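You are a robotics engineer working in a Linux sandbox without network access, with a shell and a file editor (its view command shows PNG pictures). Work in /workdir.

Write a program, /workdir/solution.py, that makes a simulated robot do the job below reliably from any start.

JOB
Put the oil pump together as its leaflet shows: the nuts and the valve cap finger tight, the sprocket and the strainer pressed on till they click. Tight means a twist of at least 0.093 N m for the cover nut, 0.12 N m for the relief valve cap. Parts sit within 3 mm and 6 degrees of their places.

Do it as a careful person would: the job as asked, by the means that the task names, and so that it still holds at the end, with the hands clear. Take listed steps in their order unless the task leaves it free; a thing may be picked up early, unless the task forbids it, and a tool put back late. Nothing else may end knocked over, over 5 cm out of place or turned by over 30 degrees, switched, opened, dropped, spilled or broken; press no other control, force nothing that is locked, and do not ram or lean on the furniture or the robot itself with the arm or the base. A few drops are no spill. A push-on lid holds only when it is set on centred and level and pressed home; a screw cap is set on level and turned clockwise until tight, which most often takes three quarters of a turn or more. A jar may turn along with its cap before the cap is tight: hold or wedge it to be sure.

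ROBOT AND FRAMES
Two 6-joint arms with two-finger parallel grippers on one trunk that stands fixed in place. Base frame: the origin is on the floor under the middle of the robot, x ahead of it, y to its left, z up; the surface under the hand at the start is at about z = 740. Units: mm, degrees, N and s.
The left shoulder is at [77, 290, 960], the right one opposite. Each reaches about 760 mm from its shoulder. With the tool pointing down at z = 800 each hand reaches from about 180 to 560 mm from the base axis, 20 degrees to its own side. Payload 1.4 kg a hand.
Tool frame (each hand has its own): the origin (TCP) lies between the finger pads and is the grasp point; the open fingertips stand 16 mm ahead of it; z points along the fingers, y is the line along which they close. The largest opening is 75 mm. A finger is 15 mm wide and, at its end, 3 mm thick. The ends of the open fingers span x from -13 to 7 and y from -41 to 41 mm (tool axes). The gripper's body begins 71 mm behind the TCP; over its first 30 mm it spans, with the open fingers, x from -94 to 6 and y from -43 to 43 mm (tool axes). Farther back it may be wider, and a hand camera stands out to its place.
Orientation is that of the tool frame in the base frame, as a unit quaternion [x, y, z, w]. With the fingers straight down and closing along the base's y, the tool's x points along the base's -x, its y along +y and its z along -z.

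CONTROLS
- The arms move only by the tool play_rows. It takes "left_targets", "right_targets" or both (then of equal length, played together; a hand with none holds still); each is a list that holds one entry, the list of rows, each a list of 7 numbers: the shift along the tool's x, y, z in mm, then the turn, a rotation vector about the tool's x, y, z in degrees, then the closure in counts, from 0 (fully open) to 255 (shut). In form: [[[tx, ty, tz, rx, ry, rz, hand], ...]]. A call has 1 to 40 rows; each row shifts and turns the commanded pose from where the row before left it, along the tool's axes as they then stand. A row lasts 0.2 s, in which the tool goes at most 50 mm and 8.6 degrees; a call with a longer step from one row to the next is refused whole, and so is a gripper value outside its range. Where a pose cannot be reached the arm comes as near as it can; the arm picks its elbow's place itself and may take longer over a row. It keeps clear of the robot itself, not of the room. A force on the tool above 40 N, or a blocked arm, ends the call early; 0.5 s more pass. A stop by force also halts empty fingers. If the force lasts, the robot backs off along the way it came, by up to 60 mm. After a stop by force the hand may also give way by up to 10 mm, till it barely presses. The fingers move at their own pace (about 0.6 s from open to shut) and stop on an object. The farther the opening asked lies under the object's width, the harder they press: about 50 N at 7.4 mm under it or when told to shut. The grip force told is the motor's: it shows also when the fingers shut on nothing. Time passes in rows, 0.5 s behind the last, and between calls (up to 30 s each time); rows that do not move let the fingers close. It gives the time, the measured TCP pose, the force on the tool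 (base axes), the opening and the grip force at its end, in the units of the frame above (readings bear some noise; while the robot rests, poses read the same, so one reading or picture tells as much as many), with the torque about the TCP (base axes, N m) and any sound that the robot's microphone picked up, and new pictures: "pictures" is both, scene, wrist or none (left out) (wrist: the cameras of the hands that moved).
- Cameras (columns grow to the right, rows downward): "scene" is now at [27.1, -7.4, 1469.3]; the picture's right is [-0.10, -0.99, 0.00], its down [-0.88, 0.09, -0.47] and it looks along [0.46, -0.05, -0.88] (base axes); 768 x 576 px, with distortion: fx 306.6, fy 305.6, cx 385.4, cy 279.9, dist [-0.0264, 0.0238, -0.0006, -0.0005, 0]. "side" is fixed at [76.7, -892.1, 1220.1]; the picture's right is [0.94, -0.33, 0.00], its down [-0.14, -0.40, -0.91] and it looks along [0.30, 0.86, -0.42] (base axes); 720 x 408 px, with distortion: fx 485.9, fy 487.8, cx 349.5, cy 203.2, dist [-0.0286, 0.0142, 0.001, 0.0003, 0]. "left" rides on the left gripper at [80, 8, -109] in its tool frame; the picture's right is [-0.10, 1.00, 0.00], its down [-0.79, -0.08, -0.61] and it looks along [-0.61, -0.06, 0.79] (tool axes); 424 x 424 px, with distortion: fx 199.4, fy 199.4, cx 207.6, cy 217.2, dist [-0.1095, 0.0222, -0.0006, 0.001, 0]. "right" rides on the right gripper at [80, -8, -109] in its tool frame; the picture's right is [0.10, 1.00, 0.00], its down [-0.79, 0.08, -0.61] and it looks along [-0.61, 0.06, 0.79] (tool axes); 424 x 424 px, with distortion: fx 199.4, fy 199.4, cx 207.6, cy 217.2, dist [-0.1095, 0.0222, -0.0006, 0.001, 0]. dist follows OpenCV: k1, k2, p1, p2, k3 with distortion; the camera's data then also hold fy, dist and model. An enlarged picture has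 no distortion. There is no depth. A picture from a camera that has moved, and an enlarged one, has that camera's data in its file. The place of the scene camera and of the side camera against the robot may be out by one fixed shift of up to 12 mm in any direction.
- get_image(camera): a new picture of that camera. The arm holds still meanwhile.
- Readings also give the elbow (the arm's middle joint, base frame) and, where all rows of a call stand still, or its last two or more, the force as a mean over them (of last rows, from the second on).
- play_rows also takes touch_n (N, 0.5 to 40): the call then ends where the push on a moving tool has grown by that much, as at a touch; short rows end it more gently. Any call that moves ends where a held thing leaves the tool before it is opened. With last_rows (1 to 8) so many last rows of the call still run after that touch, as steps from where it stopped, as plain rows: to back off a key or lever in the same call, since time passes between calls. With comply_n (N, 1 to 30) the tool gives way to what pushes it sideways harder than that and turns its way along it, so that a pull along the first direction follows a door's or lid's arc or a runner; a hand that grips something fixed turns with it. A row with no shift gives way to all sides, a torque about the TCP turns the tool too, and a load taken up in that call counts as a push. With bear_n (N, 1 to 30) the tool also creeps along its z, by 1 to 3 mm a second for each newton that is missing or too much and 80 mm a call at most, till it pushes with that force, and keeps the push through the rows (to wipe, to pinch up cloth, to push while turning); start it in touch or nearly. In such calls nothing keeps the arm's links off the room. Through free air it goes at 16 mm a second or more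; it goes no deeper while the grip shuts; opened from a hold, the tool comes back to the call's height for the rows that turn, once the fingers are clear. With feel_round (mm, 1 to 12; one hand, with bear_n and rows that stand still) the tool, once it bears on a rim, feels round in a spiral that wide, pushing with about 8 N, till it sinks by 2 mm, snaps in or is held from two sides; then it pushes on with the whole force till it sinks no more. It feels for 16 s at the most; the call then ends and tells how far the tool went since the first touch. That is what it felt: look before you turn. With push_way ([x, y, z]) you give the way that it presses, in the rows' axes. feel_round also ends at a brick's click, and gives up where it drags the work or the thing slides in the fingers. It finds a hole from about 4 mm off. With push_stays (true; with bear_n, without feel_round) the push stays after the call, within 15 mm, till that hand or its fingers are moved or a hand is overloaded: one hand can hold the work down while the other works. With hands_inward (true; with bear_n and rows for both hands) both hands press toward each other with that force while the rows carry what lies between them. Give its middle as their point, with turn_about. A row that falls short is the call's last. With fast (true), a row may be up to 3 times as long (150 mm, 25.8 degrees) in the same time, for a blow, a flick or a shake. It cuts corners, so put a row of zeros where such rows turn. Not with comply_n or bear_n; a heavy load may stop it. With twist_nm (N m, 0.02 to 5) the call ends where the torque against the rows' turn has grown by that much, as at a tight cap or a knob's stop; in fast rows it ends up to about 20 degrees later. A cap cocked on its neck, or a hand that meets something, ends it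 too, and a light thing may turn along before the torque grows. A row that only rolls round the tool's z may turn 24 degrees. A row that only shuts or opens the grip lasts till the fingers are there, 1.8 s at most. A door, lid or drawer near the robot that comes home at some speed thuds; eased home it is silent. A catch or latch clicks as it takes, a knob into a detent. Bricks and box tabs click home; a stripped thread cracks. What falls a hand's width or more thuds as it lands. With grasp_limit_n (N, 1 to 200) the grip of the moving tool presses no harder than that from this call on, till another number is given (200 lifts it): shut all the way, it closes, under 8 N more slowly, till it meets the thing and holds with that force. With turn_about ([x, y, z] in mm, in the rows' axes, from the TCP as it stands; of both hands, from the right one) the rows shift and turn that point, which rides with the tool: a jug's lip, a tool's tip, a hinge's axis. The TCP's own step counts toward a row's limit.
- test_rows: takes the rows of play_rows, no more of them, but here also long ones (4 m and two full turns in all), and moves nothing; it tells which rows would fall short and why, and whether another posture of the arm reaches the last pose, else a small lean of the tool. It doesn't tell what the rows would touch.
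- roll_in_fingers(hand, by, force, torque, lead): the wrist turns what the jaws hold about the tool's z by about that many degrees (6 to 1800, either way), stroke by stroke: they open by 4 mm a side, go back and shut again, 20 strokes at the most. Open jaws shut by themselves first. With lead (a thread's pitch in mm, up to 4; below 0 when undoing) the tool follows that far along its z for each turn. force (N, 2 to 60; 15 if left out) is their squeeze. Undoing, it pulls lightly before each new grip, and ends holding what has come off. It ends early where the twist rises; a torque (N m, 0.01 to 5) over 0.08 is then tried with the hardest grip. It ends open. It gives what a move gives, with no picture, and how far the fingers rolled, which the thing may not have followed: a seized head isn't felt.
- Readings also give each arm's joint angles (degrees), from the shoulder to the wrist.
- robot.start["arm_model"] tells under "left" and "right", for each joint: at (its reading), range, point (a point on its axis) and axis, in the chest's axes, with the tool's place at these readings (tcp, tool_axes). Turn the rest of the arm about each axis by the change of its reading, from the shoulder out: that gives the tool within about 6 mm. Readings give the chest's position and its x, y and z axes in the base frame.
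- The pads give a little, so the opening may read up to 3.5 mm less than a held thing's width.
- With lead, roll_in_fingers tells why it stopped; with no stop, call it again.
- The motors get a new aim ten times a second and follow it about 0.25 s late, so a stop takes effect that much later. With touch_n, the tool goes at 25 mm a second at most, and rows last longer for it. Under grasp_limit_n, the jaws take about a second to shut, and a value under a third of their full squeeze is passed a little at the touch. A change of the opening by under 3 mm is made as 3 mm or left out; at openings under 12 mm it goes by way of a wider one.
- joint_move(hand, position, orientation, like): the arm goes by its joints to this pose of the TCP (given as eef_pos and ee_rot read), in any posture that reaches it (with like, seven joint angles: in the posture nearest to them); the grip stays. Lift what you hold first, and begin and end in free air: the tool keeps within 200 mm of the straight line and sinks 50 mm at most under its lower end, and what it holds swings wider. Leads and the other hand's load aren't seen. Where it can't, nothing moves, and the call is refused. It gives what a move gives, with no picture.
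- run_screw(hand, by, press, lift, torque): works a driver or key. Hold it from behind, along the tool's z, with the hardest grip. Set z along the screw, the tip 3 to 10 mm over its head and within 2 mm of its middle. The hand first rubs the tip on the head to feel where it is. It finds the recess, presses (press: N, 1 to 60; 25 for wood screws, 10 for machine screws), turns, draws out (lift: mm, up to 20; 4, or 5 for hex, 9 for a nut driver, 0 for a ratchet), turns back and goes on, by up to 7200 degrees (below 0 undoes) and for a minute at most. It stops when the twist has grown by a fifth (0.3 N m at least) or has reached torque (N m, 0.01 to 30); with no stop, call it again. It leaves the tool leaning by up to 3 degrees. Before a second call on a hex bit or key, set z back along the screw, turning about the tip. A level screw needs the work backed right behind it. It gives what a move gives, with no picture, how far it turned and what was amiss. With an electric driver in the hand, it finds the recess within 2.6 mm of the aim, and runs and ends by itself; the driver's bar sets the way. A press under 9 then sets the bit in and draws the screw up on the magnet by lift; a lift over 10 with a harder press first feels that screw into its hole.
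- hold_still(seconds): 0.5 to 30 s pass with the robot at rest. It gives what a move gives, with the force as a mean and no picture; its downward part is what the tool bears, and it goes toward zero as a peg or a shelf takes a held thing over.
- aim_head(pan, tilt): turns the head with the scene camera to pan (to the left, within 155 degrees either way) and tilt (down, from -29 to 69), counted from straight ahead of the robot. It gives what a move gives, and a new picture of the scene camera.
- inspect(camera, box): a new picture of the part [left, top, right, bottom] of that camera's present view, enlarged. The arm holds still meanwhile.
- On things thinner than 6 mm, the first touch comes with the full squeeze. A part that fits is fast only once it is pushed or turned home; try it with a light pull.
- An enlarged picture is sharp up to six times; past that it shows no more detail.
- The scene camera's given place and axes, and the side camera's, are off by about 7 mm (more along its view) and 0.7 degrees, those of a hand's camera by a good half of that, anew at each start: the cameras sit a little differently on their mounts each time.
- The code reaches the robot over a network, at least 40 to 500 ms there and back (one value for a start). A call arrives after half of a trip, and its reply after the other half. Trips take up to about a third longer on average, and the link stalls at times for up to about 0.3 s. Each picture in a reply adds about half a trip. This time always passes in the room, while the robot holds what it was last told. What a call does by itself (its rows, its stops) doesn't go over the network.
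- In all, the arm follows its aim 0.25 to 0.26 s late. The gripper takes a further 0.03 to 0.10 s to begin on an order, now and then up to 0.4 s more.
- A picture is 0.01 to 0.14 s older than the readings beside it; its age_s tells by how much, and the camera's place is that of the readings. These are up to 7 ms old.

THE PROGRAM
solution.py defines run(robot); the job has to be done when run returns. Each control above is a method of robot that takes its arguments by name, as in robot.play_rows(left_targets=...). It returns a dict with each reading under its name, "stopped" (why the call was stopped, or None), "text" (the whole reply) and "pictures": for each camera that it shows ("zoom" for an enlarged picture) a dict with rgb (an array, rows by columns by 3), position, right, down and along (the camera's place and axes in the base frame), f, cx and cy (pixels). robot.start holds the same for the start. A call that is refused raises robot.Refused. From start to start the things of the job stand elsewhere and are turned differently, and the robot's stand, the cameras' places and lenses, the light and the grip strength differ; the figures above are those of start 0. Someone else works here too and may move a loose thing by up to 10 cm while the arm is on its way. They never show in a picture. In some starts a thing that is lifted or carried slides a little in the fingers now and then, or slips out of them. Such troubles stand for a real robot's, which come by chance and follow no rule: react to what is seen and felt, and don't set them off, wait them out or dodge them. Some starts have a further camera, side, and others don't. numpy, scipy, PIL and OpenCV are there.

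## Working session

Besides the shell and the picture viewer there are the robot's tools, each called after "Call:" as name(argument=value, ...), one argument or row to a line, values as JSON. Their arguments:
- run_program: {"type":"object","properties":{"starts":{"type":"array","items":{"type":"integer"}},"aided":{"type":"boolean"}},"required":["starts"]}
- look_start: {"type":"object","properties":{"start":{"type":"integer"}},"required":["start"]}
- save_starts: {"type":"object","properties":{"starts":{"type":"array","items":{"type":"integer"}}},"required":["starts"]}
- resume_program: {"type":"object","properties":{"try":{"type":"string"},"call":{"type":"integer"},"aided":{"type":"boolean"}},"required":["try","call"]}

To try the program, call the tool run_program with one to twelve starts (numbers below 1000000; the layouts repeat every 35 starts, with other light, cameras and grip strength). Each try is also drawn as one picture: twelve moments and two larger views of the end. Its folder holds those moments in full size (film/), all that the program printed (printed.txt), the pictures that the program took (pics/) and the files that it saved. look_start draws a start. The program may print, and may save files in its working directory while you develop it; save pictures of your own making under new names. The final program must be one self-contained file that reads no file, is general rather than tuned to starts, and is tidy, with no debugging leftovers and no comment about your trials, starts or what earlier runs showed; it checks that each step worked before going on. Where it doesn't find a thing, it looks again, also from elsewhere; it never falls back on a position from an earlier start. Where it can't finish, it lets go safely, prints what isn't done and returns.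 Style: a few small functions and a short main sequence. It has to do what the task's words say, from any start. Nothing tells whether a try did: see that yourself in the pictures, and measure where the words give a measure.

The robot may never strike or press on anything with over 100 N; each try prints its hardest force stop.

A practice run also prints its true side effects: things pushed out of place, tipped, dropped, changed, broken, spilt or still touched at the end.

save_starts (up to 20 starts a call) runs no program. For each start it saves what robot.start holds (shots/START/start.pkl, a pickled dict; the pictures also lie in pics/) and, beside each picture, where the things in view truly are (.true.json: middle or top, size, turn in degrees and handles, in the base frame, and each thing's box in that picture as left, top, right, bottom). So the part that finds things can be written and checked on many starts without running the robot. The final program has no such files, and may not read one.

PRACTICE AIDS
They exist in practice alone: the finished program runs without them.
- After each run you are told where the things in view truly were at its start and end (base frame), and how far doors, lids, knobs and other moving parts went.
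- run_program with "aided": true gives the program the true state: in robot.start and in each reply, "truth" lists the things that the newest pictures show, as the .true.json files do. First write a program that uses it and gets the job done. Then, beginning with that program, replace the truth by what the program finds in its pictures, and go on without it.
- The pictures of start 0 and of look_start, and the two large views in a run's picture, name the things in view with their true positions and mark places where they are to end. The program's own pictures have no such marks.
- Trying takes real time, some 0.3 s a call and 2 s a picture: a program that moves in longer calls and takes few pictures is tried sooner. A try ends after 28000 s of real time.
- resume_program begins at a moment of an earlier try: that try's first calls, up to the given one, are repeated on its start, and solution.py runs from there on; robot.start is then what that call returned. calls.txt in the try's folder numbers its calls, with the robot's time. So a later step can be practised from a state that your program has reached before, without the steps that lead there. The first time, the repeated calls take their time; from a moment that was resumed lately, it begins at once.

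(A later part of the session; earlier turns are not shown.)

```bash
cd /workdir; ls; wc -l src/* dev/*.py; cat src/10_geom.py src/20_shapes.py src/25_parts.py
```

```text
dev
pics
runs
shots
solution.py
src
start0
    78 src/10_geom.py
   117 src/20_shapes.py
    75 src/25_parts.py
   157 src/30_view.py
   168 src/40_arm.py
   147 src/50_plan.py
    68 src/60_calibrate.py
   167 src/70_skills.py
    21 dev/ba0.py
    64 dev/base0.py
     9 dev/build.py
    46 dev/cal1.py
    22 dev/cal10.py
    11 dev/cal2.py
    41 dev/cal3.py
    41 dev/cal4.py
    18 dev/cal5.py
    45 dev/cal6.py
    45 dev/cal7.py
    26 dev/cal8.py
    22 dev/cal9.py
    31 dev/d_aid.py
    67 dev/d_collect.py
    69 dev/d_e1.py
    25 dev/d_fr.py
    21 dev/d_grip.py
    39 dev/d_log.py
    10 dev/ds.py
    14 dev/free.py
    72 dev/geo2.py
    11 dev/geo_body.py
    18 dev/georef.py
     8 dev/lay.py
    34 dev/lg.py
   977 dev/lib.py
    42 dev/mock.py
    16 dev/mont.py
     5 dev/says.py
    13 dev/showlog.py
    10 dev/stiff.py
     6 dev/t.py
    99 dev/vis0.py
  2975 total
"""Puts the oil pump together in the order of its leaflet.

Every part is found by fitting the edges of its model to camera pictures.  The arms are
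calibrated on the pump body first; each grasp and each insertion is then aligned by the
hand's own camera, and checked afterwards.  Units: mm, degrees, N.  Poses are 4x4 frames.
"""
from dataclasses import dataclass
from functools import cache
from itertools import product

import cv2
import numpy as np
from numpy.linalg import inv, norm
from scipy.optimize import least_squares
from scipy.spatial.transform import Rotation

TABLE_Z = 740.0
UP = np.array([0.0, 0.0, 1.0])


class Trouble(Exception):
    """A step did not work out; the message says which and how."""


# ---------------------------------------------------------------- frames

def frame(p=(0, 0, 0), turn=(0, 0, 0)):
    """A frame from a place and a rotation vector or matrix."""
    T = np.eye(4)
    T[:3, 3] = p
    T[:3, :3] = turn if np.ndim(turn) == 2 else cv2.Rodrigues(np.radians(np.array(turn, float)))[0]
    return T


def spin(axis, angle):
    """Frames that turn about axis 0, 1 or 2; angle may be an array."""
    a = np.radians(angle)
    T = np.tile(np.eye(4), np.shape(a) + (1, 1))
    i, j = (axis + 1) % 3, (axis + 2) % 3
    T[..., i, i] = T[..., j, j] = np.cos(a)
    T[..., j, i] = np.sin(a)
    T[..., i, j] = -np.sin(a)
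    return T


def apply(T, points):
    return np.asarray(points, float) @ T[:3, :3].T + T[:3, 3]


def twist(T):
    """The shift and the rotation vector of a frame, as six numbers."""
    return np.r_[T[:3, 3], Rotation.from_matrix(T[:3, :3]).as_rotvec(degrees=True)]


def raised(T, height):
    return frame((0, 0, height)) @ T


def turned_about(T, point, turn):
    return frame(point, turn) @ frame(-np.asarray(point)) @ T


def yaw_of(T):
    return np.degrees(np.arctan2(T[1, 0], T[0, 0]))


def tilt_of(T):
    return np.degrees(np.arccos(np.clip(T[2, 2], -1, 1)))


def wrap(angle, period=360):
    return (angle + period / 2) % period - period / 2


def unit(v):
    return v / norm(v, axis=-1, keepdims=True)


# ---------------------------------------------------------------- shapes

def disc(r, x=0, y=0, n=24):
    a = np.arange(n) * 2 * np.pi / n
    return np.c_[x + r * np.cos(a), y + r * np.sin(a)]


def hexagon(across):
    return disc(across / np.sqrt(3), n=6)


def box(x0, x1, y0, y1):
    return np.array([(x1, y1), (x0, y1), (x0, y0), (x1, y0)], float)


def oblong(length, width, r, n=6):
    centres = box(r - length / 2, length / 2 - r, r - width / 2, width / 2 - r)
    quarters = [np.radians(np.linspace(0, 90, n) + 90 * k) for k in range(4)]
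    return np.vstack([c + r * np.c_[np.cos(a), np.sin(a)] for c, a in zip(centres, quarters)])


def toothed(count, flank):
    """A wheel's outline; flank lists (radius, half width) from a tooth's root to its tip."""
    tooth = np.array([(r, -w) for r, w in flank] + flank[::-1])
    return np.vstack([tooth @ spin(2, 360 * k / count)[:2, :2].T for k in range(count)])


@dataclass
class Prism:
    """An outline with holes between two heights.  top, foot and mouth give the chamfers
    at the outline's ends and the holes' upper ends; None leaves that edge out."""
    z0: float
    z1: float
    outline: np.ndarray
    top: float = 0
    foot: float = 0
    holes: tuple = ()
    mouth: float = 0

    def __post_init__(self):
        loops = [self.outline] + [hole[::-1] for hole in self.holes]
        self.loops = [loop[norm(loop - np.roll(loop, 1, 0), axis=1) > 0.05] for loop in loops]
        self.sides = np.vstack([np.c_[loop, np.roll(loop, -1, 0) - loop] for loop in self.loops])

    def blocks(self, points, eye):
        """Which of the points this prism hides from the eye."""
        ray = eye - points
        ends = (np.array([[self.z0 + 0.05], [self.z1 - 0.05]]) - points[:, 2]) / (ray[:, 2] + 1e-9)
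        near, far = np.maximum(ends.min(0), 0), np.minimum(ends.max(0), 1)
        k = np.flatnonzero(near < far)
        x, y, dx, dy = self.sides.T
        x, y, rx, ry = x - points[k, :1], y - points[k, 1:2], ray[k, :1], ray[k, 1:2]
        det = rx * dy - ry * dx + 1e-12
        along_side, along_ray = (x * ry - y * rx) / det, (x * dy - y * dx) / det
        crossed = (along_side >= 0) & (along_side < 1)
        before = (crossed & (along_ray < near[k, None])).sum(1)
        hidden = np.zeros(len(points), bool)
        hidden[k] = (before % 2 == 1) | ((crossed & (along_ray < far[k, None])).sum(1) > before)
        return hidden

    def edges(self):
        """Yields start, end, the step off the solid, both faces' normals, and whether the edge is smooth."""
        for k, loop in enumerate(self.loops):
            top, foot = (self.mouth, None if self.foot is None else 0) if k else (self.top, self.foot)
            loop = np.c_[loop, np.zeros(len(loop))]
            normal = np.cross(unit(np.roll(loop, -1, 0) - loop), UP)
            before = np.roll(normal, 1, 0)
            bend = (normal * before).sum(1)
            mitre = (normal + before) / (1 + bend[:, None])
            for z, chamfer, way in ((self.z1, top, UP), (self.z0, foot, -UP)):
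                if chamfer is not None:
                    ring = loop - mitre * chamfer + z * UP
                    for a, b, n in zip(ring, np.roll(ring, -1, 0), normal):
                        yield a, b, n * (chamfer + 0.1), way, n + way * (chamfer > 0), False
                if chamfer:
                    ring = loop + z * UP - way * chamfer
                    for a, b, n in zip(ring, np.roll(ring, -1, 0), normal):
                        yield a, b, n * 0.1 + way * chamfer, n, n + way, False
            for p, m, n0, n1, smooth in zip(loop, mitre, before, normal, bend > 0.6):
                yield p + (self.z0 + (foot or 0)) * UP, p + (self.z1 - (top or 0)) * UP, m * 0.1, n0, n1, smooth


def blocked(prisms, T, points, eye):
    """Which points are hidden from the eye by prisms that stand at T."""
    points, eye = apply(inv(T), points), apply(inv(T), eye)
    return np.any([prism.blocks(points, eye) for prism in prisms], axis=0)


class Shape:
    """Prisms and loose wires, with points spread along their edges."""

    def __init__(self, prisms=(), wires=(), step=1.5):
        self.prisms = list(prisms)
        edges = [edge for prism in prisms for edge in prism.edges()]
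        edges += [(a, b, *np.zeros((3, 3)), False) for wire in wires for a, b in zip(wire, wire[1:])]
        start, end, off, *faces, smooth = (np.array(column) for column in zip(*edges))
        counts = np.maximum(1, np.round(norm(end - start, axis=1) / step)).astype(int)
        edge = np.repeat(np.arange(len(edges)), counts)
        part = np.concatenate([(np.arange(n) + 0.5) / n for n in counts])
        self.points = start[edge] + part[:, None] * (end - start)[edge]
        self.tangents, self.off, self.smooth = unit(end - start)[edge], off[edge], smooth[edge]
        self.faces = np.array(faces)[:, edge]
        self.middle = (self.points.min(0) + self.points.max(0)) / 2
        self.size = 2 * norm(self.points - self.middle, axis=1).max()

    def seen(self, T, eye, most=None):
        """Indices of the edge points that show from the eye when the shape stands at T."""
        eye = apply(inv(T), eye)
        facing = ((eye - self.points) * self.faces).sum(2)
        k = np.flatnonzero((facing.max(0) >= 0) & ~(self.smooth & (facing.min(0) > 0)))
        if most and len(k) > most:
            k = k[np.linspace(0, len(k) - 1, most).astype(int)]
        for prism in self.prisms:
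            k = k[~prism.blocks(self.points[k] + self.off[k], eye)]
        return k


# ---------------------------------------------------------------- the pump and its parts

STUDS = ((47, 0), (-46, 30), (-46, -30))
DRIVE_X, IDLER_X, VALVE_X, SOCKET_X = -16, 16, 94, -92
FLOOR_Z, DECK_Z, STUD_Z, VALVE_Z, SOCKET_Z = 26.3, 51.0, 68.2, 72.0, 52.0
CASING = oblong(116, 84, 10)
TEETH = toothed(8, [(10.5, 2.4), (16.1, 2.65), (19.8, 0.92)])


@dataclass(eq=False)
class Kind:
    """A kind of thing.  Its shape repeats every period degrees about z (0: round).  The fingers
    close on grip = (x, z, width), at multiples of flats degrees (0: anywhere), with squeeze N."""
    name: str
    shape: Shape
    period: float = 360
    grip: tuple = None
    flats: float = 0
    squeeze: float = 200

    def variants(self, T, count=6):
        """The frame, turned about its z in steps that cover the shape's period."""
        return list(T @ spin(2, np.arange(count) * self.period / count)) if 0 < self.period < 180 else [T]


BODY = Kind("pump body", Shape([
    Prism(0, 11.2, box(-124.85, 124.85, -59.85, 59.85), foot=None),
    Prism(11.2, FLOOR_Z, CASING, top=None),
    Prism(FLOOR_Z, DECK_Z, CASING, foot=None, holes=[oblong(73, 41, 20.5, 9)]),
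    Prism(FLOOR_Z, 51.3, disc(4.7, IDLER_X, n=16), top=0.8),
    Prism(11.2, VALVE_Z, disc(16.9, VALVE_X, n=32), holes=[disc(8.2, VALVE_X)], mouth=1.55),
    Prism(11.2, SOCKET_Z, disc(16.9, SOCKET_X, n=32), holes=[disc(9.2, SOCKET_X)], mouth=1.55),
    *(Prism(DECK_Z, STUD_Z, disc(3.9, *stud, n=16), top=0.8, foot=None) for stud in STUDS)], step=2))
DRIVE = Kind("drive gear", Shape([
    Prism(0, 10.4, disc(5.9), top=None, foot=1), Prism(10.4, 35.4, TEETH),
    Prism(35.4, 84.9, disc(6), top=1.5)]), 45, (0, 66, 12))
IDLER = Kind("idler gear", Shape([Prism(0, 25, TEETH, holes=[disc(5.35)], mouth=1.2)]), 45, (0, 15, 39), 45)
COVER = Kind("cover", Shape([
    Prism(0.6, 7.9, CASING, holes=[disc(4.7, *stud) for stud in STUDS]),
    Prism(7.9, 30, disc(13.8, DRIVE_X), holes=[disc(6.4, DRIVE_X)])], step=2), 360, (DRIVE_X, 19, 27.6))
NUT = Kind("nut", Shape([
    Prism(0.9, 2.5, disc(8.15), top=0.4),
    Prism(2.5, 12.7, hexagon(12), holes=[disc(3.95)])], step=0.8), 60, (0, 4.5, 12), 60)
PLUNGER = Kind("plunger", Shape([Prism(0, 22, disc(7.85), top=0.55, foot=2)], step=0.8), 0, (0, 12, 15.7))
SPRING = Kind("spring", Shape([Prism(0.7, 27, disc(7), holes=[disc(4.85)])], step=1), 0, (0, 16, 14), squeeze=15)
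CAP = Kind("valve cap", Shape([
    Prism(0, 6.3, disc(7.9), top=None, foot=1), Prism(6.3, 8.4, disc(13.5)),
    Prism(8.4, 19.3, hexagon(21.9), top=1)], step=1), 60, (0, 10.5, 22), 60)
SPROCKET = Kind("sprocket", Shape([
    Prism(0.6, 5.45, toothed(18, [(21.8, 2.8), (26, 0.73)])), Prism(5.45, 15.8, disc(11.5), top=None),
    Prism(15.8, 19.5, disc(11.5), top=1.8)]), 20, (0, 8, 23))
STRAINER = Kind("strainer", Shape([
    Prism(0, 6.4, disc(8.8), foot=1.2), Prism(6.4, 9.7, disc(8.8), foot=None),
    Prism(9.7, 50, disc(8.8), foot=None), Prism(55.6, 68, disc(24, n=36), top=1.6)]), 0, (0, 56, 48))
GEAR_BOARD = Kind("gear board", Shape([Prism(0, 18, oblong(224, 80, 3, 3))], step=4), 180)
VALVE_BOARD = Kind("valve board", Shape([Prism(0, 24, oblong(230, 64, 3, 3))], step=4), 180)
LEAFLET = Kind("leaflet", Shape([Prism(0, 13.25 * k, box(9.65 * (k - 11), 97, -212, 212)) for k in range(1, 21)], step=99))


@dataclass(eq=False)
class Thing:
    kind: Kind
    pose: np.ndarray
    fitted: bool = False
    held: np.ndarray = None

    @property
    def middle(self):
        return apply(self.pose, self.kind.shape.middle)

    @property
    def solid(self):
        return self.kind.shape.prisms, self.pose
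```

```bash
cd /workdir; cat src/30_view.py src/40_arm.py
```

```text
# ---------------------------------------------------------------- pictures

class View:
    """A picture, its camera's frame and the solids, as (prisms, frame), that stand in the way."""

    def __init__(self, picture, camera=None, screens=()):
        self.rgb = picture["rgb"]
        axes = np.c_[picture["right"], picture["down"], picture["along"]]
        given = frame(picture["position"], Rotation.from_matrix(axes).as_matrix())
        self.camera = given if camera is None else camera
        self.focal = np.array([picture["f"], picture.get("fy", picture["f"])])
        self.centre = np.array([picture["cx"], picture["cy"]])
        self.dist = picture.get("dist")
        self.extent = np.array(self.rgb.shape[1::-1])
        self.screens = list(screens)
        level = cv2.GaussianBlur(self.rgb.astype(np.float32), (0, 0), 0.8)
        self.light = cv2.GaussianBlur(level, (0, 0), 2) + 20
        self.slope = [cv2.Sobel(level, cv2.CV_32F, *order) / 8 for order in ((1, 0), (0, 1))]
        self.maps = {}

    @property
    def eye(self):
        return self.camera[:3, 3]

    def pixels(self, points):
        local = (np.asarray(points) - self.eye) @ self.camera[:3, :3]
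        flat = local[..., :2] / np.maximum(local[..., 2:], 1)
        if self.dist is not None:
            square = np.minimum((flat ** 2).sum(-1, keepdims=True), 3)
            flat = flat * (1 + self.dist[0] * square + self.dist[1] * square ** 2)
        return flat * self.focal + self.centre

    def rays(self, pixels):
        flat = bent = (np.asarray(pixels) - self.centre) / self.focal
        for _ in range(0 if self.dist is None else 6):
            square = (flat ** 2).sum(-1, keepdims=True)
            flat = bent / (1 + self.dist[0] * square + self.dist[1] * square ** 2)
        return unit(np.concatenate([flat, np.ones_like(flat[..., :1])], -1) @ self.camera[:3, :3].T)

    def on_level(self, pixels, z):
        rays = self.rays(pixels)
        return self.eye + rays * (z - self.eye[2]) / np.minimum(rays[..., 2:], -1e-3)

    def scale(self, point):
        """Pixels per millimetre at a point."""
        return self.focal[0] / max((point - self.eye) @ self.camera[:3, 2], 1)

    def inside(self, pixels, border=3):
        return ((pixels >= border) & (pixels < self.extent - border)).all(-1)

    def depths(self, T, reach, count):
        """The frame, moved toward and away from the camera by up to reach mm."""
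        return [frame(unit(T[:3, 3] - self.eye) * shift) @ T for shift in np.linspace(-reach, reach, count)]

    def trace(self, shape, T, most=900):
        """The shape's edge points in sight: their model places, pixels and normals in the picture."""
        k = shape.seen(T, self.eye, most)
        points = apply(T, shape.points[k])
        pixels = self.pixels(points)
        shown = self.inside(pixels)
        for prisms, stand in self.screens:
            shown[shown] = ~blocked(prisms, stand, points[shown], self.eye)
        k, points, pixels = k[shown], points[shown], pixels[shown]
        along = self.pixels(points + 0.1 * shape.tangents[k] @ T[:3, :3].T) - pixels
        return shape.points[k], pixels, unit(along[:, ::-1] * (1, -1) + 1e-12)

    def edges_near(self, pixels, normals, reach):
        """For each pixel, the offset along its normal to the likeliest edge, and that edge's strength."""
        steps = np.arange(-np.ceil(2 * reach) - 1, np.ceil(2 * reach) + 2) / 2
        lines = (pixels[:, None] + steps[:, None] * normals[:, None]).astype(np.float32)
        light = cv2.remap(self.light, lines, None, cv2.INTER_NEAREST, borderMode=cv2.BORDER_REPLICATE)
        gx, gy = (cv2.remap(slope, lines, None, cv2.INTER_CUBIC) / light.mean(1, keepdims=True) for slope in self.slope)
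        nx, ny = normals.T.astype(np.float32)[:, :, None, None]
        across, along = norm(gx * nx + gy * ny, axis=2), norm(gx * ny - gy * nx, axis=2)
        left, mid, right = across[:, :-2], across[:, 1:-1], across[:, 2:]
        strength = edginess(mid, along[:, 1:-1]) * ((mid >= left) & (mid > right))
        best = np.arange(len(pixels)), (strength / (1 + (1.5 * steps[1:-1] / reach) ** 2)).argmax(1)
        bulge = np.minimum(left[best] - 2 * mid[best] + right[best], -1e-9)
        return steps[1:-1][best[1]] + np.clip((left[best] - right[best]) / bulge / 4, -0.5, 0.5), strength[best]

    def edge_maps(self, shrink):
        """Widened edge strength for eight directions, at a reduced size."""
        if shrink not in self.maps:
            gx, gy = (cv2.resize(slope / self.light, None, fx=1 / shrink, fy=1 / shrink, interpolation=cv2.INTER_AREA)
                      * np.float32(np.sqrt(shrink)) for slope in self.slope)
            parts = [norm(gx * np.float32(np.cos(a)) + gy * np.float32(np.sin(a)), axis=2)
                     for a in np.arange(8) * np.pi / 8]
            maps = [edginess(parts[k], parts[(k + 4) % 8]) for k in range(8)]
            self.maps[shrink] = [cv2.GaussianBlur(cv2.dilate(m, np.ones((2, 2))), (0, 0), 0.8) for m in maps]
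        return self.maps[shrink]

    def slide(self, shape, T, reach, level=True):
        """Slides the shape over the picture by up to reach mm to where it meets the most edges.
        Returns (score, frame); it keeps its height if level, else it swings about the camera."""
        middle = apply(T, shape.middle)
        scale = self.scale(middle)
        shrink = int(np.clip(round(min(scale * shape.size / 45, 4)), 1, 4))
        _, pixels, normals = self.trace(shape, T, 220)
        if len(pixels) < 12:
            return 0.0, T
        maps, r = self.edge_maps(shrink), int(reach * scale / shrink) + 1
        height, width = maps[0].shape
        votes = np.zeros((2 * r + 1, 2 * r + 1), np.float32)
        ways = np.round(np.arctan2(normals[:, 1], normals[:, 0]) * 8 / np.pi).astype(int) % 8
        for (x, y), way in zip(((pixels + 0.5) / shrink + 0.5).astype(int).tolist(), ways.tolist()):
            x0, x1, y0, y1 = max(x - r, 0), min(x + r + 1, width), max(y - r, 0), min(y + r + 1, height)
            votes[y0 - y + r:y1 - y + r, x0 - x + r:x1 - x + r] += maps[way][y0:y1, x0:x1]
        shift = (np.array(np.unravel_index(votes.argmax(), votes.shape))[::-1] - r) * shrink
        target = self.pixels(middle) + shift
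        ray = self.rays(target)
        if level and ray[2] < -0.35:
            T = frame(self.on_level(target, middle[2]) - middle) @ T
        else:
            T = turned_about(T, self.eye, np.degrees(np.cross(unit(middle - self.eye), ray)))
        return float(votes.max() / len(pixels)), T

    def fit(self, shape, T, slack, axes=np.eye(3), reach=5.0, prior=None):
        """Draws the shape's edges onto the picture's.  slack is how far the shape may stray from
        the prior (or T) along and about the axes.  Returns (share of edges found, frame)."""
        prior = T if prior is None else prior
        pivot = frame(apply(prior, shape.middle), axes)
        stray = twist(inv(pivot) @ T @ inv(prior) @ pivot)
        stiffness = 1 / np.square(slack)
        score = 0.0
        for reach in np.maximum(reach * np.array([1, 0.8, 0.6, 0.45, 0.35, 0.25, 0]), 1.5):
            model, pixels, normals = self.trace(shape, T)
            if len(model) < 12:
                return 0.0, T
            offsets, strength = self.edges_near(pixels, normals, reach)

            def misses(x):
                moved = pivot @ frame(x[:3], x[3:]) @ inv(pivot) @ prior
                return ((self.pixels(apply(moved, model)) - pixels) * normals).sum(1) - offsets

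            miss = misses(stray)
            slopes = np.stack([misses(stray + 0.01 * e) - miss for e in np.eye(6)], 1) / 0.01
            for _ in range(3):
                weight = strength / (1 + (miss / (0.4 * reach)) ** 2) ** 1.5 * min(1, 150 / len(miss))
                weighted = slopes.T * weight / (reach / 2) ** 2
                step = -np.linalg.solve(weighted @ slopes + np.diag(stiffness), weighted @ miss + stiffness * stray)
                stray, miss = stray + step, miss + slopes @ step
            T = pivot @ frame(stray[:3], stray[3:]) @ inv(pivot) @ prior
            score = float(np.mean(strength * (abs(miss) < 1)))
        return score, T

    def locate(self, shape, guesses, reach, slack, axes=np.eye(3), level=True, keep=3):
        """The best fit, as (score, frame), that grows out of one of the guessed frames."""
        slid = sorted((self.slide(shape, T, reach, level) for T in guesses), key=lambda found: -found[0])
        return max((self.fit(shape, T, slack, axes) for _, T in slid[:keep]), key=lambda found: found[0])


def edginess(across, along):
    """Edge strength, 0 to 1, from the picture's slope across an edge and along it."""
    strength = np.maximum(across - 1.5 * along, 0)
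    return strength / (strength + 0.02)


# ---------------------------------------------------------------- arms

LINKS = [(2, (20, 0, 0)), (1, (0, 0, 264)), (1, (-60, 0, 245)), (1, (0, 0, 74)), (0, (0, 0, 0)), (2, (44, 0, 166.3))]
LOWEST, HIGHEST = np.array([-140, -80, 28, -86, -84, -114]), np.array([140, 112, 168, 86, 84, 114])
OPEN = 75
PINCH = np.array([0, 0, 10.0])
FINGER = np.array([(-52, -75, 22), (-20, -31, 9), (2, -15.5, 4.5), (15, -4.5, 3)])
PADS = Shape(wires=[np.array(wire) * (1, side, 1) for side in (1, -1) for wire in (
    [(6.1, 37.5, 14.6), (-4.7, 37.5, 14.6), (-15.5, 37.5, 3.3), (-29.8, 37.5, -18.7)],
    [(6.4, 39.9, 14.1), (8.1, 42.6, -8.7)])], step=0.7)


def forward(q):
    """The tool's frame, from the arm's foot, at these joint angles."""
    T = np.eye(4)
    for angle, (axis, link) in zip(np.moveaxis(np.asarray(q, float), -1, 0), LINKS):
        T = T @ spin(axis, angle) @ frame(link)
    return T


def backward(T):
    """The joint angles that give these tool frames; NaN where they are out of reach."""
    wrist = T[..., :3, 3] - T[..., :3, :3] @ LINKS[5][1]
    yaw = np.degrees(np.arctan2(wrist[..., 1], wrist[..., 0]))
    M = spin(2, -yaw) @ T
    pitch = np.arctan2(M[..., 0, 2], M[..., 2, 2]) % (2 * np.pi)
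    sway, roll = -np.arcsin(M[..., 1, 2].clip(-1, 1)), np.arctan2(M[..., 1, 0], M[..., 1, 1])
    x = np.hypot(wrist[..., 0], wrist[..., 1]) - 20 - 74 * np.sin(pitch)
    z = wrist[..., 2] - 74 * np.cos(pitch)
    upper, fore = 264, np.hypot(60, 245)
    cosine = (x * x + z * z - upper ** 2 - fore ** 2) / (2 * upper * fore)
    bend = np.arccos(np.where(abs(cosine) <= 1, cosine, np.nan))
    shoulder = np.arctan2(x, z) - np.arctan2(fore * np.sin(bend), upper + fore * np.cos(bend))
    elbow = bend + np.arctan2(60, 245)
    return np.stack([yaw, *np.degrees([shoulder, elbow, pitch - shoulder - elbow, sway, roll])], -1)


def leeway(q):
    """How many degrees the joints keep from their limits; negative or NaN beyond them."""
    return np.minimum(q - LOWEST, HIGHEST - q).min(-1)


def finger_section(z):
    """How far back a finger reaches and how thick it is at this z of the tool frame."""
    return np.interp(z, FINGER[:, 0], FINGER[:, 1]), np.interp(z, FINGER[:, 0], FINGER[:, 2])


def fingers(width):
    """The fingers at an opening, as prisms in the tool frame."""
    levels = (-52, -30, -15, -4, 4, 10, 16)
    return [Prism(z0, z1, box(back, 7.5, *sorted((side * width / 2, side * (width / 2 + thick)))))
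            for z0, z1 in zip(levels, levels[1:]) for back, thick in [finger_section(z0)] for side in (1, -1)]


@cache
def finger_points(width):
    return np.array([(x, side * (width / 2 + y), z) for z in (15, 12, 9, 5, 1, -4, -10, -17, -25, -34, -43, -52)
                     for back, thick in [finger_section(z)] for x in np.linspace(back, 7, 2 + int((7 - back) / 6))
                     for y in (0, thick) for side in (1, -1)])


def block_points(x0, x1, half, z0, z1):
    axes = [np.linspace(a, b, 2 + int((b - a) / 22)) for a, b in ((x0, x1), (-half, half), (z0, z1))]
    return np.array([p for p in product(*axes) if p[0] in (x0, x1) or abs(p[1]) == half or p[2] == z1])


PALM = np.vstack([block_points(-96, 8, 48, -100, -62), block_points(-90, -5, 42, -240, -110),
                  block_points(66, 96, 20, -135, -100), block_points(10, 50, 12, -155, -125)])


def eased(corners):
    """The tool's frames, a row apart, on a way through joint angles that slows down at each of them."""
    path = []
    for a, b in zip(corners, corners[1:]):
        fine = forward(np.linspace(a, b, 9))
        steps = np.array([twist(inv(A) @ B) for A, B in zip(fine, fine[1:])])
        count = int(np.ceil(8 * 1.25 * max(norm(steps[:, :3], axis=1).max() / 40, norm(steps[:, 3:], axis=1).max() / 8)))
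        u = np.linspace(0, 1, count + 1)[1:, None]
        path.extend(forward(a + (b - a) * (u + u * u * (3 - 2 * u)) / 2))
    return path


class Arm:
    """One arm.  Its pose is where the tool truly is: the readings, corrected by calibration."""

    def __init__(self, robot, name):
        self.robot, self.name, self.side = robot, name, 1 if name == "left" else -1
        self.lens = robot.start["pictures"][name]
        self.stand = self.foot = frame((60, 300 * self.side, 960))
        axes = np.c_[(-0.0976 * self.side, 0.9952, 0), (-0.787, -0.0772 * self.side, -0.612),
                     (-0.609, -0.0597 * self.side, 0.791)]
        self.mount = self.bracket = frame((80.1, 7.85 * self.side, -109.2), Rotation.from_matrix(axes).as_matrix())
        self.offsets, self.magnify, self.closure = np.zeros(6), 1.0, 0
        self.parking = np.array([40.0 * self.side, -22, 112, 86, 0, 0])
        self.note(robot.start)
        self.aim = forward(self.q)

    def note(self, reply):
        turn = Rotation.from_quat(reply[f"{self.name}_ee_rot"]).as_matrix()
        self.q = backward(inv(self.stand) @ frame(reply[f"{self.name}_eef_pos"], turn))
        self.width, self.stopped = reply[f"{self.name}_grip_width"], reply["stopped"]

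    def tool(self, q):
        return self.foot @ forward(q + self.offsets)

    def solve(self, T):
        return backward(inv(self.foot) @ T) - self.offsets

    @property
    def pose(self):
        return self.tool(self.q)

    def play(self, frames=(), rest=1, **options):
        """Takes the commanded pose through frames, given from the arm's stand, a row each."""
        if not np.isfinite(frames).all():
            raise Trouble(f"the {self.name} arm cannot reach that far")
        frames = [self.aim, *frames]
        rows = [twist(inv(a) @ b) for a, b in zip(frames, frames[1:])] + [np.zeros(6)] * rest
        for first in range(0, len(rows), 40):
            targets = [[*map(float, row), self.closure] for row in rows[first:first + 40]]
            self.note(self.robot.play_rows(**{f"{self.name}_targets": [targets]}, **options))
            if self.stopped:
                break
        self.aim = forward(self.q) if self.stopped or "bear_n" in options else frames[-1]

    def slide(self, T, step=8.0, **options):
        """Moves the command by the way from where the tool is to a pose, which also makes up for friction."""
        want, now = forward(self.solve(T)), forward(self.q)
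        if not np.isfinite(want).all():
            raise Trouble(f"the {self.name} arm cannot reach that far")
        shift = apply(want, PINCH) - apply(now, PINCH)
        turn = twist(want @ inv(now))[3:]
        turn *= norm(turn) > 0.7
        count = 2 + int(max(norm(shift) / step, norm(turn) / 5))
        self.play([frame(u * shift) @ turned_about(self.aim, apply(self.aim, PINCH), u * turn)
                   for u in np.arange(1, count + 1) / count], **options)

    def sink(self, depth, step=3.0, **options):
        self.slide(raised(self.pose, -depth), step, **options)

    def descend(self, T, heights, within=0.5):
        """Lowers the tool over a pose by stations, and stays at the last until it is well centred."""
        for height in heights:
            self.slide(raised(T, height))
        for _ in range(3):
            if self.stopped or norm((apply(self.pose, PINCH) - apply(T, PINCH))[:2]) < within:
                break
            self.slide(raised(T, heights[-1]))

    def bear(self, force, frames=(), rest=3, **options):
        """Pushes straight down."""
        self.play(frames, rest, bear_n=force, push_way=[*map(float, -self.pose[2, :3])], **options)

    def open_to(self, width, **options):
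        self.closure = int(np.clip(round(255 * (1 - width / OPEN)), 0, 255))
        self.play(**options)

    def look(self, point, span, screens=()):
        """An enlarged view from the hand's camera that covers span mm about a point."""
        wide = View(self.lens, self.pose @ self.mount)
        half = np.clip(span * wide.scale(point), 71, wide.extent.min() - 2) / 2
        centre = np.clip(wide.pixels(point), half + 0.5, wide.extent - half - 0.5)
        picture = self.robot.inspect(camera=self.name, box=[*map(float, np.r_[centre - half, centre + half])])
        view = View(picture["pictures"]["zoom"], wide.camera, [(fingers(self.width), self.pose), *screens])
        view.focal *= self.magnify
        return view
```

```bash
cd /workdir; cat src/50_plan.py src/60_calibrate.py
```

```text
# ---------------------------------------------------------------- planning

PITCHES = np.array([0, 8, -8, 16, -16, 24, -24, 31, -31, 37, -36, 42, 46])
GAP = 5
HOVER = 30
PLATFORM = Thing(Kind("platform", Shape([Prism(0, 852, box(-100, 170, -452, 452))], step=200)), np.eye(4))


class Relief:
    """The heights of the table and of the things on it, on a millimetre grid."""
    CORNER, SIZE = np.array([-200, -1000]), np.array([1250, 1900])

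    def __init__(self, things):
        corners = [apply(thing.pose, [(*p, z) for p in prism.outline for z in (prism.z0, prism.z1)])
                   for thing in [PLATFORM, *things] for prism in thing.kind.shape.prisms]
        self.fine = np.full(self.SIZE[::-1], TABLE_Z, np.float32)
        for points in sorted(corners, key=lambda points: points[:, 2].max()):
            hull = cv2.convexHull(np.round(points[:, :2] - self.CORNER).astype(np.int32))
            cv2.fillConvexPoly(self.fine, hull, points[:, 2].max())
        self.near, self.coarse = (cv2.dilate(self.fine, np.ones((n, n), np.uint8)) for n in (7, 23))

    def above(self, heights, frames, points):
        """For each frame, how far the lowest of its points stays above the heights."""
        x, y, z = np.moveaxis(frames[..., :3, :3] @ points.T + frames[..., :3, 3:], -2, 0)
        i, j = (np.clip(v - c + 0.5, 0, n - 1).astype(int) for v, c, n in zip((x, y), self.CORNER, self.SIZE))
        return (z - heights[j, i]).min(-1)

    def headroom(self, tools, carried):
        """How far the hand, and points that ride with it, stay above everything."""
        return self.above(self.coarse, tools, np.vstack([PALM, carried]))


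def grasps(thing):
    """Tool frames, in the thing's frame, that hold it with the jaws closing level."""
    (x, low, _), axis = thing.kind.grip, thing.pose[:3, 2]
    if abs(axis[2]) > 0.99:
        headings = yaw_of(thing.pose) + np.arange(0, 360, thing.kind.flats or 15)
    else:
        headings = np.degrees(np.arctan2(axis[1], axis[0])) + np.array([0, 180])
    held = (frame(turn=thing.pose[:3, :3].T) @ spin(2, headings[:, None]) @ spin(1, 180 + PITCHES)).reshape(-1, 4, 4)
    tips = np.array([(7, 0, 15), (-4.5, 0, 15), (-15.5, 0, 2)])
    held[:, :3, 3] = (x, 0, low) - held[:, :3, :3] @ PINCH
    held[:, 2, 3] -= (held[:, 2, :3] @ (tips - PINCH).T).min(1)
    lowest = ((thing.pose @ held)[:, 2] @ np.c_[tips, np.ones(3)].T).min(1)
    held[:, :3, 3] += np.maximum(TABLE_Z + 2 - lowest, 0)[:, None] * thing.pose[2, :3]
    return held


def effort(arm, tools, width, relief, rise=HOVER):
    """How awkward it is to lower the hand to each of these poses; infinite where it cannot be done."""
    q = np.array([arm.solve(tools), arm.solve(raised(tools, rise))])
    room = leeway(q).min(0)
    cost, fit = np.full(room.shape, np.inf), room > 2
    tools, points = tools[fit], finger_points(round(min(width + 2 * GAP, OPEN)))
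    palm = relief.above(relief.coarse, tools, PALM)
    free = (relief.above(relief.fine, tools, points) > 0.5) & (palm > 3)
    tight = 4 * (relief.above(relief.near, tools, points) < 0.5) + np.maximum(15 - palm, 0) / 4
    lean = np.degrees(np.arccos(np.clip(-tools[:, 2, 2], -1, 1)))
    stretch = np.maximum(48 - q[:, fit, 2].min(0), 0)
    cost[fit] = np.where(free, 10 / room[fit] + (stretch / 8) ** 2 + (lean / 22) ** 2 + tight, np.inf)
    return cost


@dataclass
class Transfer:
    """An arm takes a thing at the grasp (tool frame in the thing's) and brings it to the goal."""
    cost: float
    arm: Arm = None
    grasp: np.ndarray = None
    goal: np.ndarray = None


def transfers(arms, thing, goals, relief, rise=HOVER):
    """For each goal, the easiest way to bring the thing there in one go."""
    held, width = grasps(thing), thing.kind.grip[2]
    best = [Transfer(np.inf)] * len(goals)
    for arm in arms:
        taking = effort(arm, thing.pose @ held, width, relief)
        fit = np.isfinite(taking)
        if fit.any():
            costs = taking[fit] + effort(arm, goals[:, None] @ held[fit], width, relief, rise)
            best = [min(known, Transfer(row.min(), arm, held[fit][row.argmin()], goal), key=cost_of)
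                    for known, row, goal in zip(best, costs, goals)]
    return best


def cost_of(transfer):
    return transfer.cost


def free_spots(things, relief, radius):
    """A few empty places on the table, among the things and as far from them as may be."""
    room = cv2.distanceTransform((relief.fine == TABLE_Z).astype(np.uint8), cv2.DIST_L2, 3)
    among = cv2.convexHull(np.float32([thing.pose[:2, 3] for thing in things]))
    spots = [np.array(p) for p in product(range(230, 600, 10), range(-400, 400, 10))
             if cv2.pointPolygonTest(among, p, True) > 0]
    spots = [(min(room[tuple((p - relief.CORNER)[::-1])] - radius, 60) - norm(p - (330, 0)) / 8, p) for p in spots
             if room[tuple((p - relief.CORNER)[::-1])] > radius + 12]
    chosen = []
    for _, p in sorted(spots, key=lambda spot: -spot[0]):
        if all(norm(p - other) > 90 for other in chosen):
            chosen.append(p)
    return chosen[:6]


def plan(arms, thing, goals, others, rise):
    """The first transfer on the thing's easiest way to a goal, and whether it ends there."""
    relief = Relief(others)
    direct = min(transfers(arms, thing, goals, relief, rise), key=cost_of)
    best = direct
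    turns = spin(2, np.arange(0, 360, 15))
    for spot in free_spots([thing, *others], relief, thing.kind.shape.size / 2) if direct.cost > 12 else []:
        firsts = transfers(arms, thing, frame((*spot, TABLE_Z)) @ turns, relief)
        for first in sorted(firsts, key=cost_of)[:4 if thing.kind.period == 360 else 1]:
            if first.cost + 8 < best.cost:
                then = min(transfers(arms, Thing(thing.kind, first.goal), goals, relief, rise), key=cost_of)
                first.cost += then.cost + 8
                best = min(best, first, key=cost_of)
    if best.cost == np.inf:
        raise Trouble(f"no way was found to bring the {thing.kind.name} to its place")
    return best, best is direct


def travel(arm, q, relief, load=()):
    """Moves an arm to joint angles, no higher over the things than it needs.  load: points of what it holds."""
    if not np.isfinite(q).all():
        raise Trouble(f"the {arm.name} arm cannot reach that far")
    carried = np.vstack([finger_points(round(arm.width)), np.reshape(load, (-1, 3))])
    ends = relief.headroom(arm.tool(np.array([arm.q, q])), carried)
    ways = []
    for lift in (0, 3, 6, 10, 14, 19, 25, 32, 40):
        high = [np.clip(end + lift * np.array([0, -1, 0, 0.7, 0, 0]), LOWEST, HIGHEST) for end in (arm.q, q)]
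        across = np.linspace(*high, 80)
        tools = arm.tool(across)
        needed = np.min([end + norm(tools[:, :3, 3] - arm.tool(corner)[:3, 3], axis=1) / 2
                         for end, corner in zip(ends - 2, (arm.q, q))], 0)
        ways.append(((relief.headroom(tools, carried) - np.minimum(needed, 25)).min(), high))
        if ways[-1][0] >= 0:
            break
    way = eased([arm.q, *max(ways, key=lambda way: way[0])[1], q])
    drift = twist(inv(forward(arm.q)) @ arm.aim)
    fading = np.linspace(1, 0, len(way) + 1)[1:]
    arm.play([T @ frame(u * drift[:3], u * drift[3:]) for T, u in zip(way, fading)], rest=2)
    if arm.stopped:
        raise Trouble(f"the {arm.name} arm was stopped: {arm.stopped}")


# ---------------------------------------------------------------- calibration

def viewpoints(arm, point, relief, count, far=(240, 420)):
    """Joint angles, as unlike each other as may be, from which the hand's camera sees a point."""
    rng, n = np.random.default_rng(0), 6000
    tools = spin(2, rng.uniform(-180, 180, n)) @ spin(1, rng.uniform(140, 210, n)) @ spin(0, rng.uniform(-20, 20, n))
    distance = rng.uniform(*far, n)
    tools[:, :3, 3] = point - tools[:, :3, :3] @ unit(np.array([-0.42, 0, 0.9])) * distance[:, None]
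    tools[:, :3, 3] -= tools[:, :3, :3] @ arm.mount[:3, 3]
    q = arm.solve(tools)
    fit = (leeway(q) > 4) & (q[:, 2] > 45) & (tools[:, 0, 3] > 200) & (q[:, 0] * arm.side < 45)
    fit[fit] = relief.headroom(tools[fit], finger_points(OPEN)) > 60
    q, distance = q[fit], distance[fit]
    chosen = [q[distance.argmin()]] if len(q) else []
    while 0 < len(chosen) < count:
        apart = np.min([norm((q - other) * (2, 2, 2, 1, 1, 0.6), axis=1) for other in chosen], 0)
        chosen.append(q[(apart - 0.3 * distance).argmax()])
    return sorted(chosen, key=lambda q: q[5])


def adjust(arm, body, pads, sights):
    """Fits the arm's foot, joint offsets and camera to what the camera saw: its own pads, and
    the body from several postures.  Returns by how many mm each sight is missed."""
    spread = np.r_[10, 5, 3, 0.6, 0.6, [2.5] * 6, [3.5] * 3, [0.3] * 3, 0.007]
    centre = frame(body.kind.shape.middle)
    q, seen = (np.array(column) for column in zip(*sights))
    seen = seen @ centre

    def misses(x):
        x = x * spread
        arm.foot, arm.offsets = arm.stand @ frame(x[:3], (*x[3:5], 0)), x[5:11]
        arm.mount, arm.magnify = frame(x[11:14]) @ arm.bracket @ frame(turn=x[14:17]), 1 + x[17]
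        deep = np.ones((4, 4))
        deep[2, 3] = arm.magnify
        gaps = inv(body.pose @ centre) @ arm.tool(q) @ arm.mount @ (seen * deep)
        turns = Rotation.from_matrix(gaps[:, :3, :3]).as_rotvec(degrees=True)
        return np.r_[gaps[:, :3, 3].ravel() / 0.6, turns.ravel() / 0.15,
                     (apply(arm.mount, pads * deep[:3, 3]) - PINCH) / 0.25, x / spread]

    x = least_squares(misses, np.zeros(18), max_nfev=15).x
    x = least_squares(misses, x, loss="soft_l1", f_scale=1.5, max_nfev=25).x
    return 0.6 * norm(misses(x)[:3 * len(q)].reshape(-1, 3), axis=1)


def calibrate(arm, body, relief):
    """Learns where the hand and its camera truly are, by looking at the body from all round."""
    postures, sights, pads = viewpoints(arm, body.middle, relief, 8), [], None
    for q in postures:
        travel(arm, q, relief)
        if pads is None:
            view = arm.look(apply(arm.pose, PINCH), 105)
            view.screens = []
            score, T = view.locate(PADS, view.depths(arm.pose, 12, 9), 9, (4, 4, 4, 0.3, 0.3, 0.3), level=False)
            pads = apply(inv(view.camera) @ T, PINCH) if score > 0.6 else None
        view = arm.look(body.middle, 290 if sights else 350)
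        score, T = view.locate(BODY.shape, view.depths(body.pose, 16, 5), 40 if sights else 80, (25, 25, 25, 6, 6, 6), level=False)
        score, T = view.fit(BODY.shape, T, (25, 25, 25, 6, 6, 6))
        if score > 0.45:
            seen = inv(view.camera) @ T
            seen[2, 3] /= arm.magnify
            sights.append((arm.q, seen))
            if pads is not None:
                misses = adjust(arm, body, pads, sights)
    if pads is None or len(sights) < 4:
        raise Trouble(f"the {arm.name} hand's camera could not be calibrated")
    return misses
```

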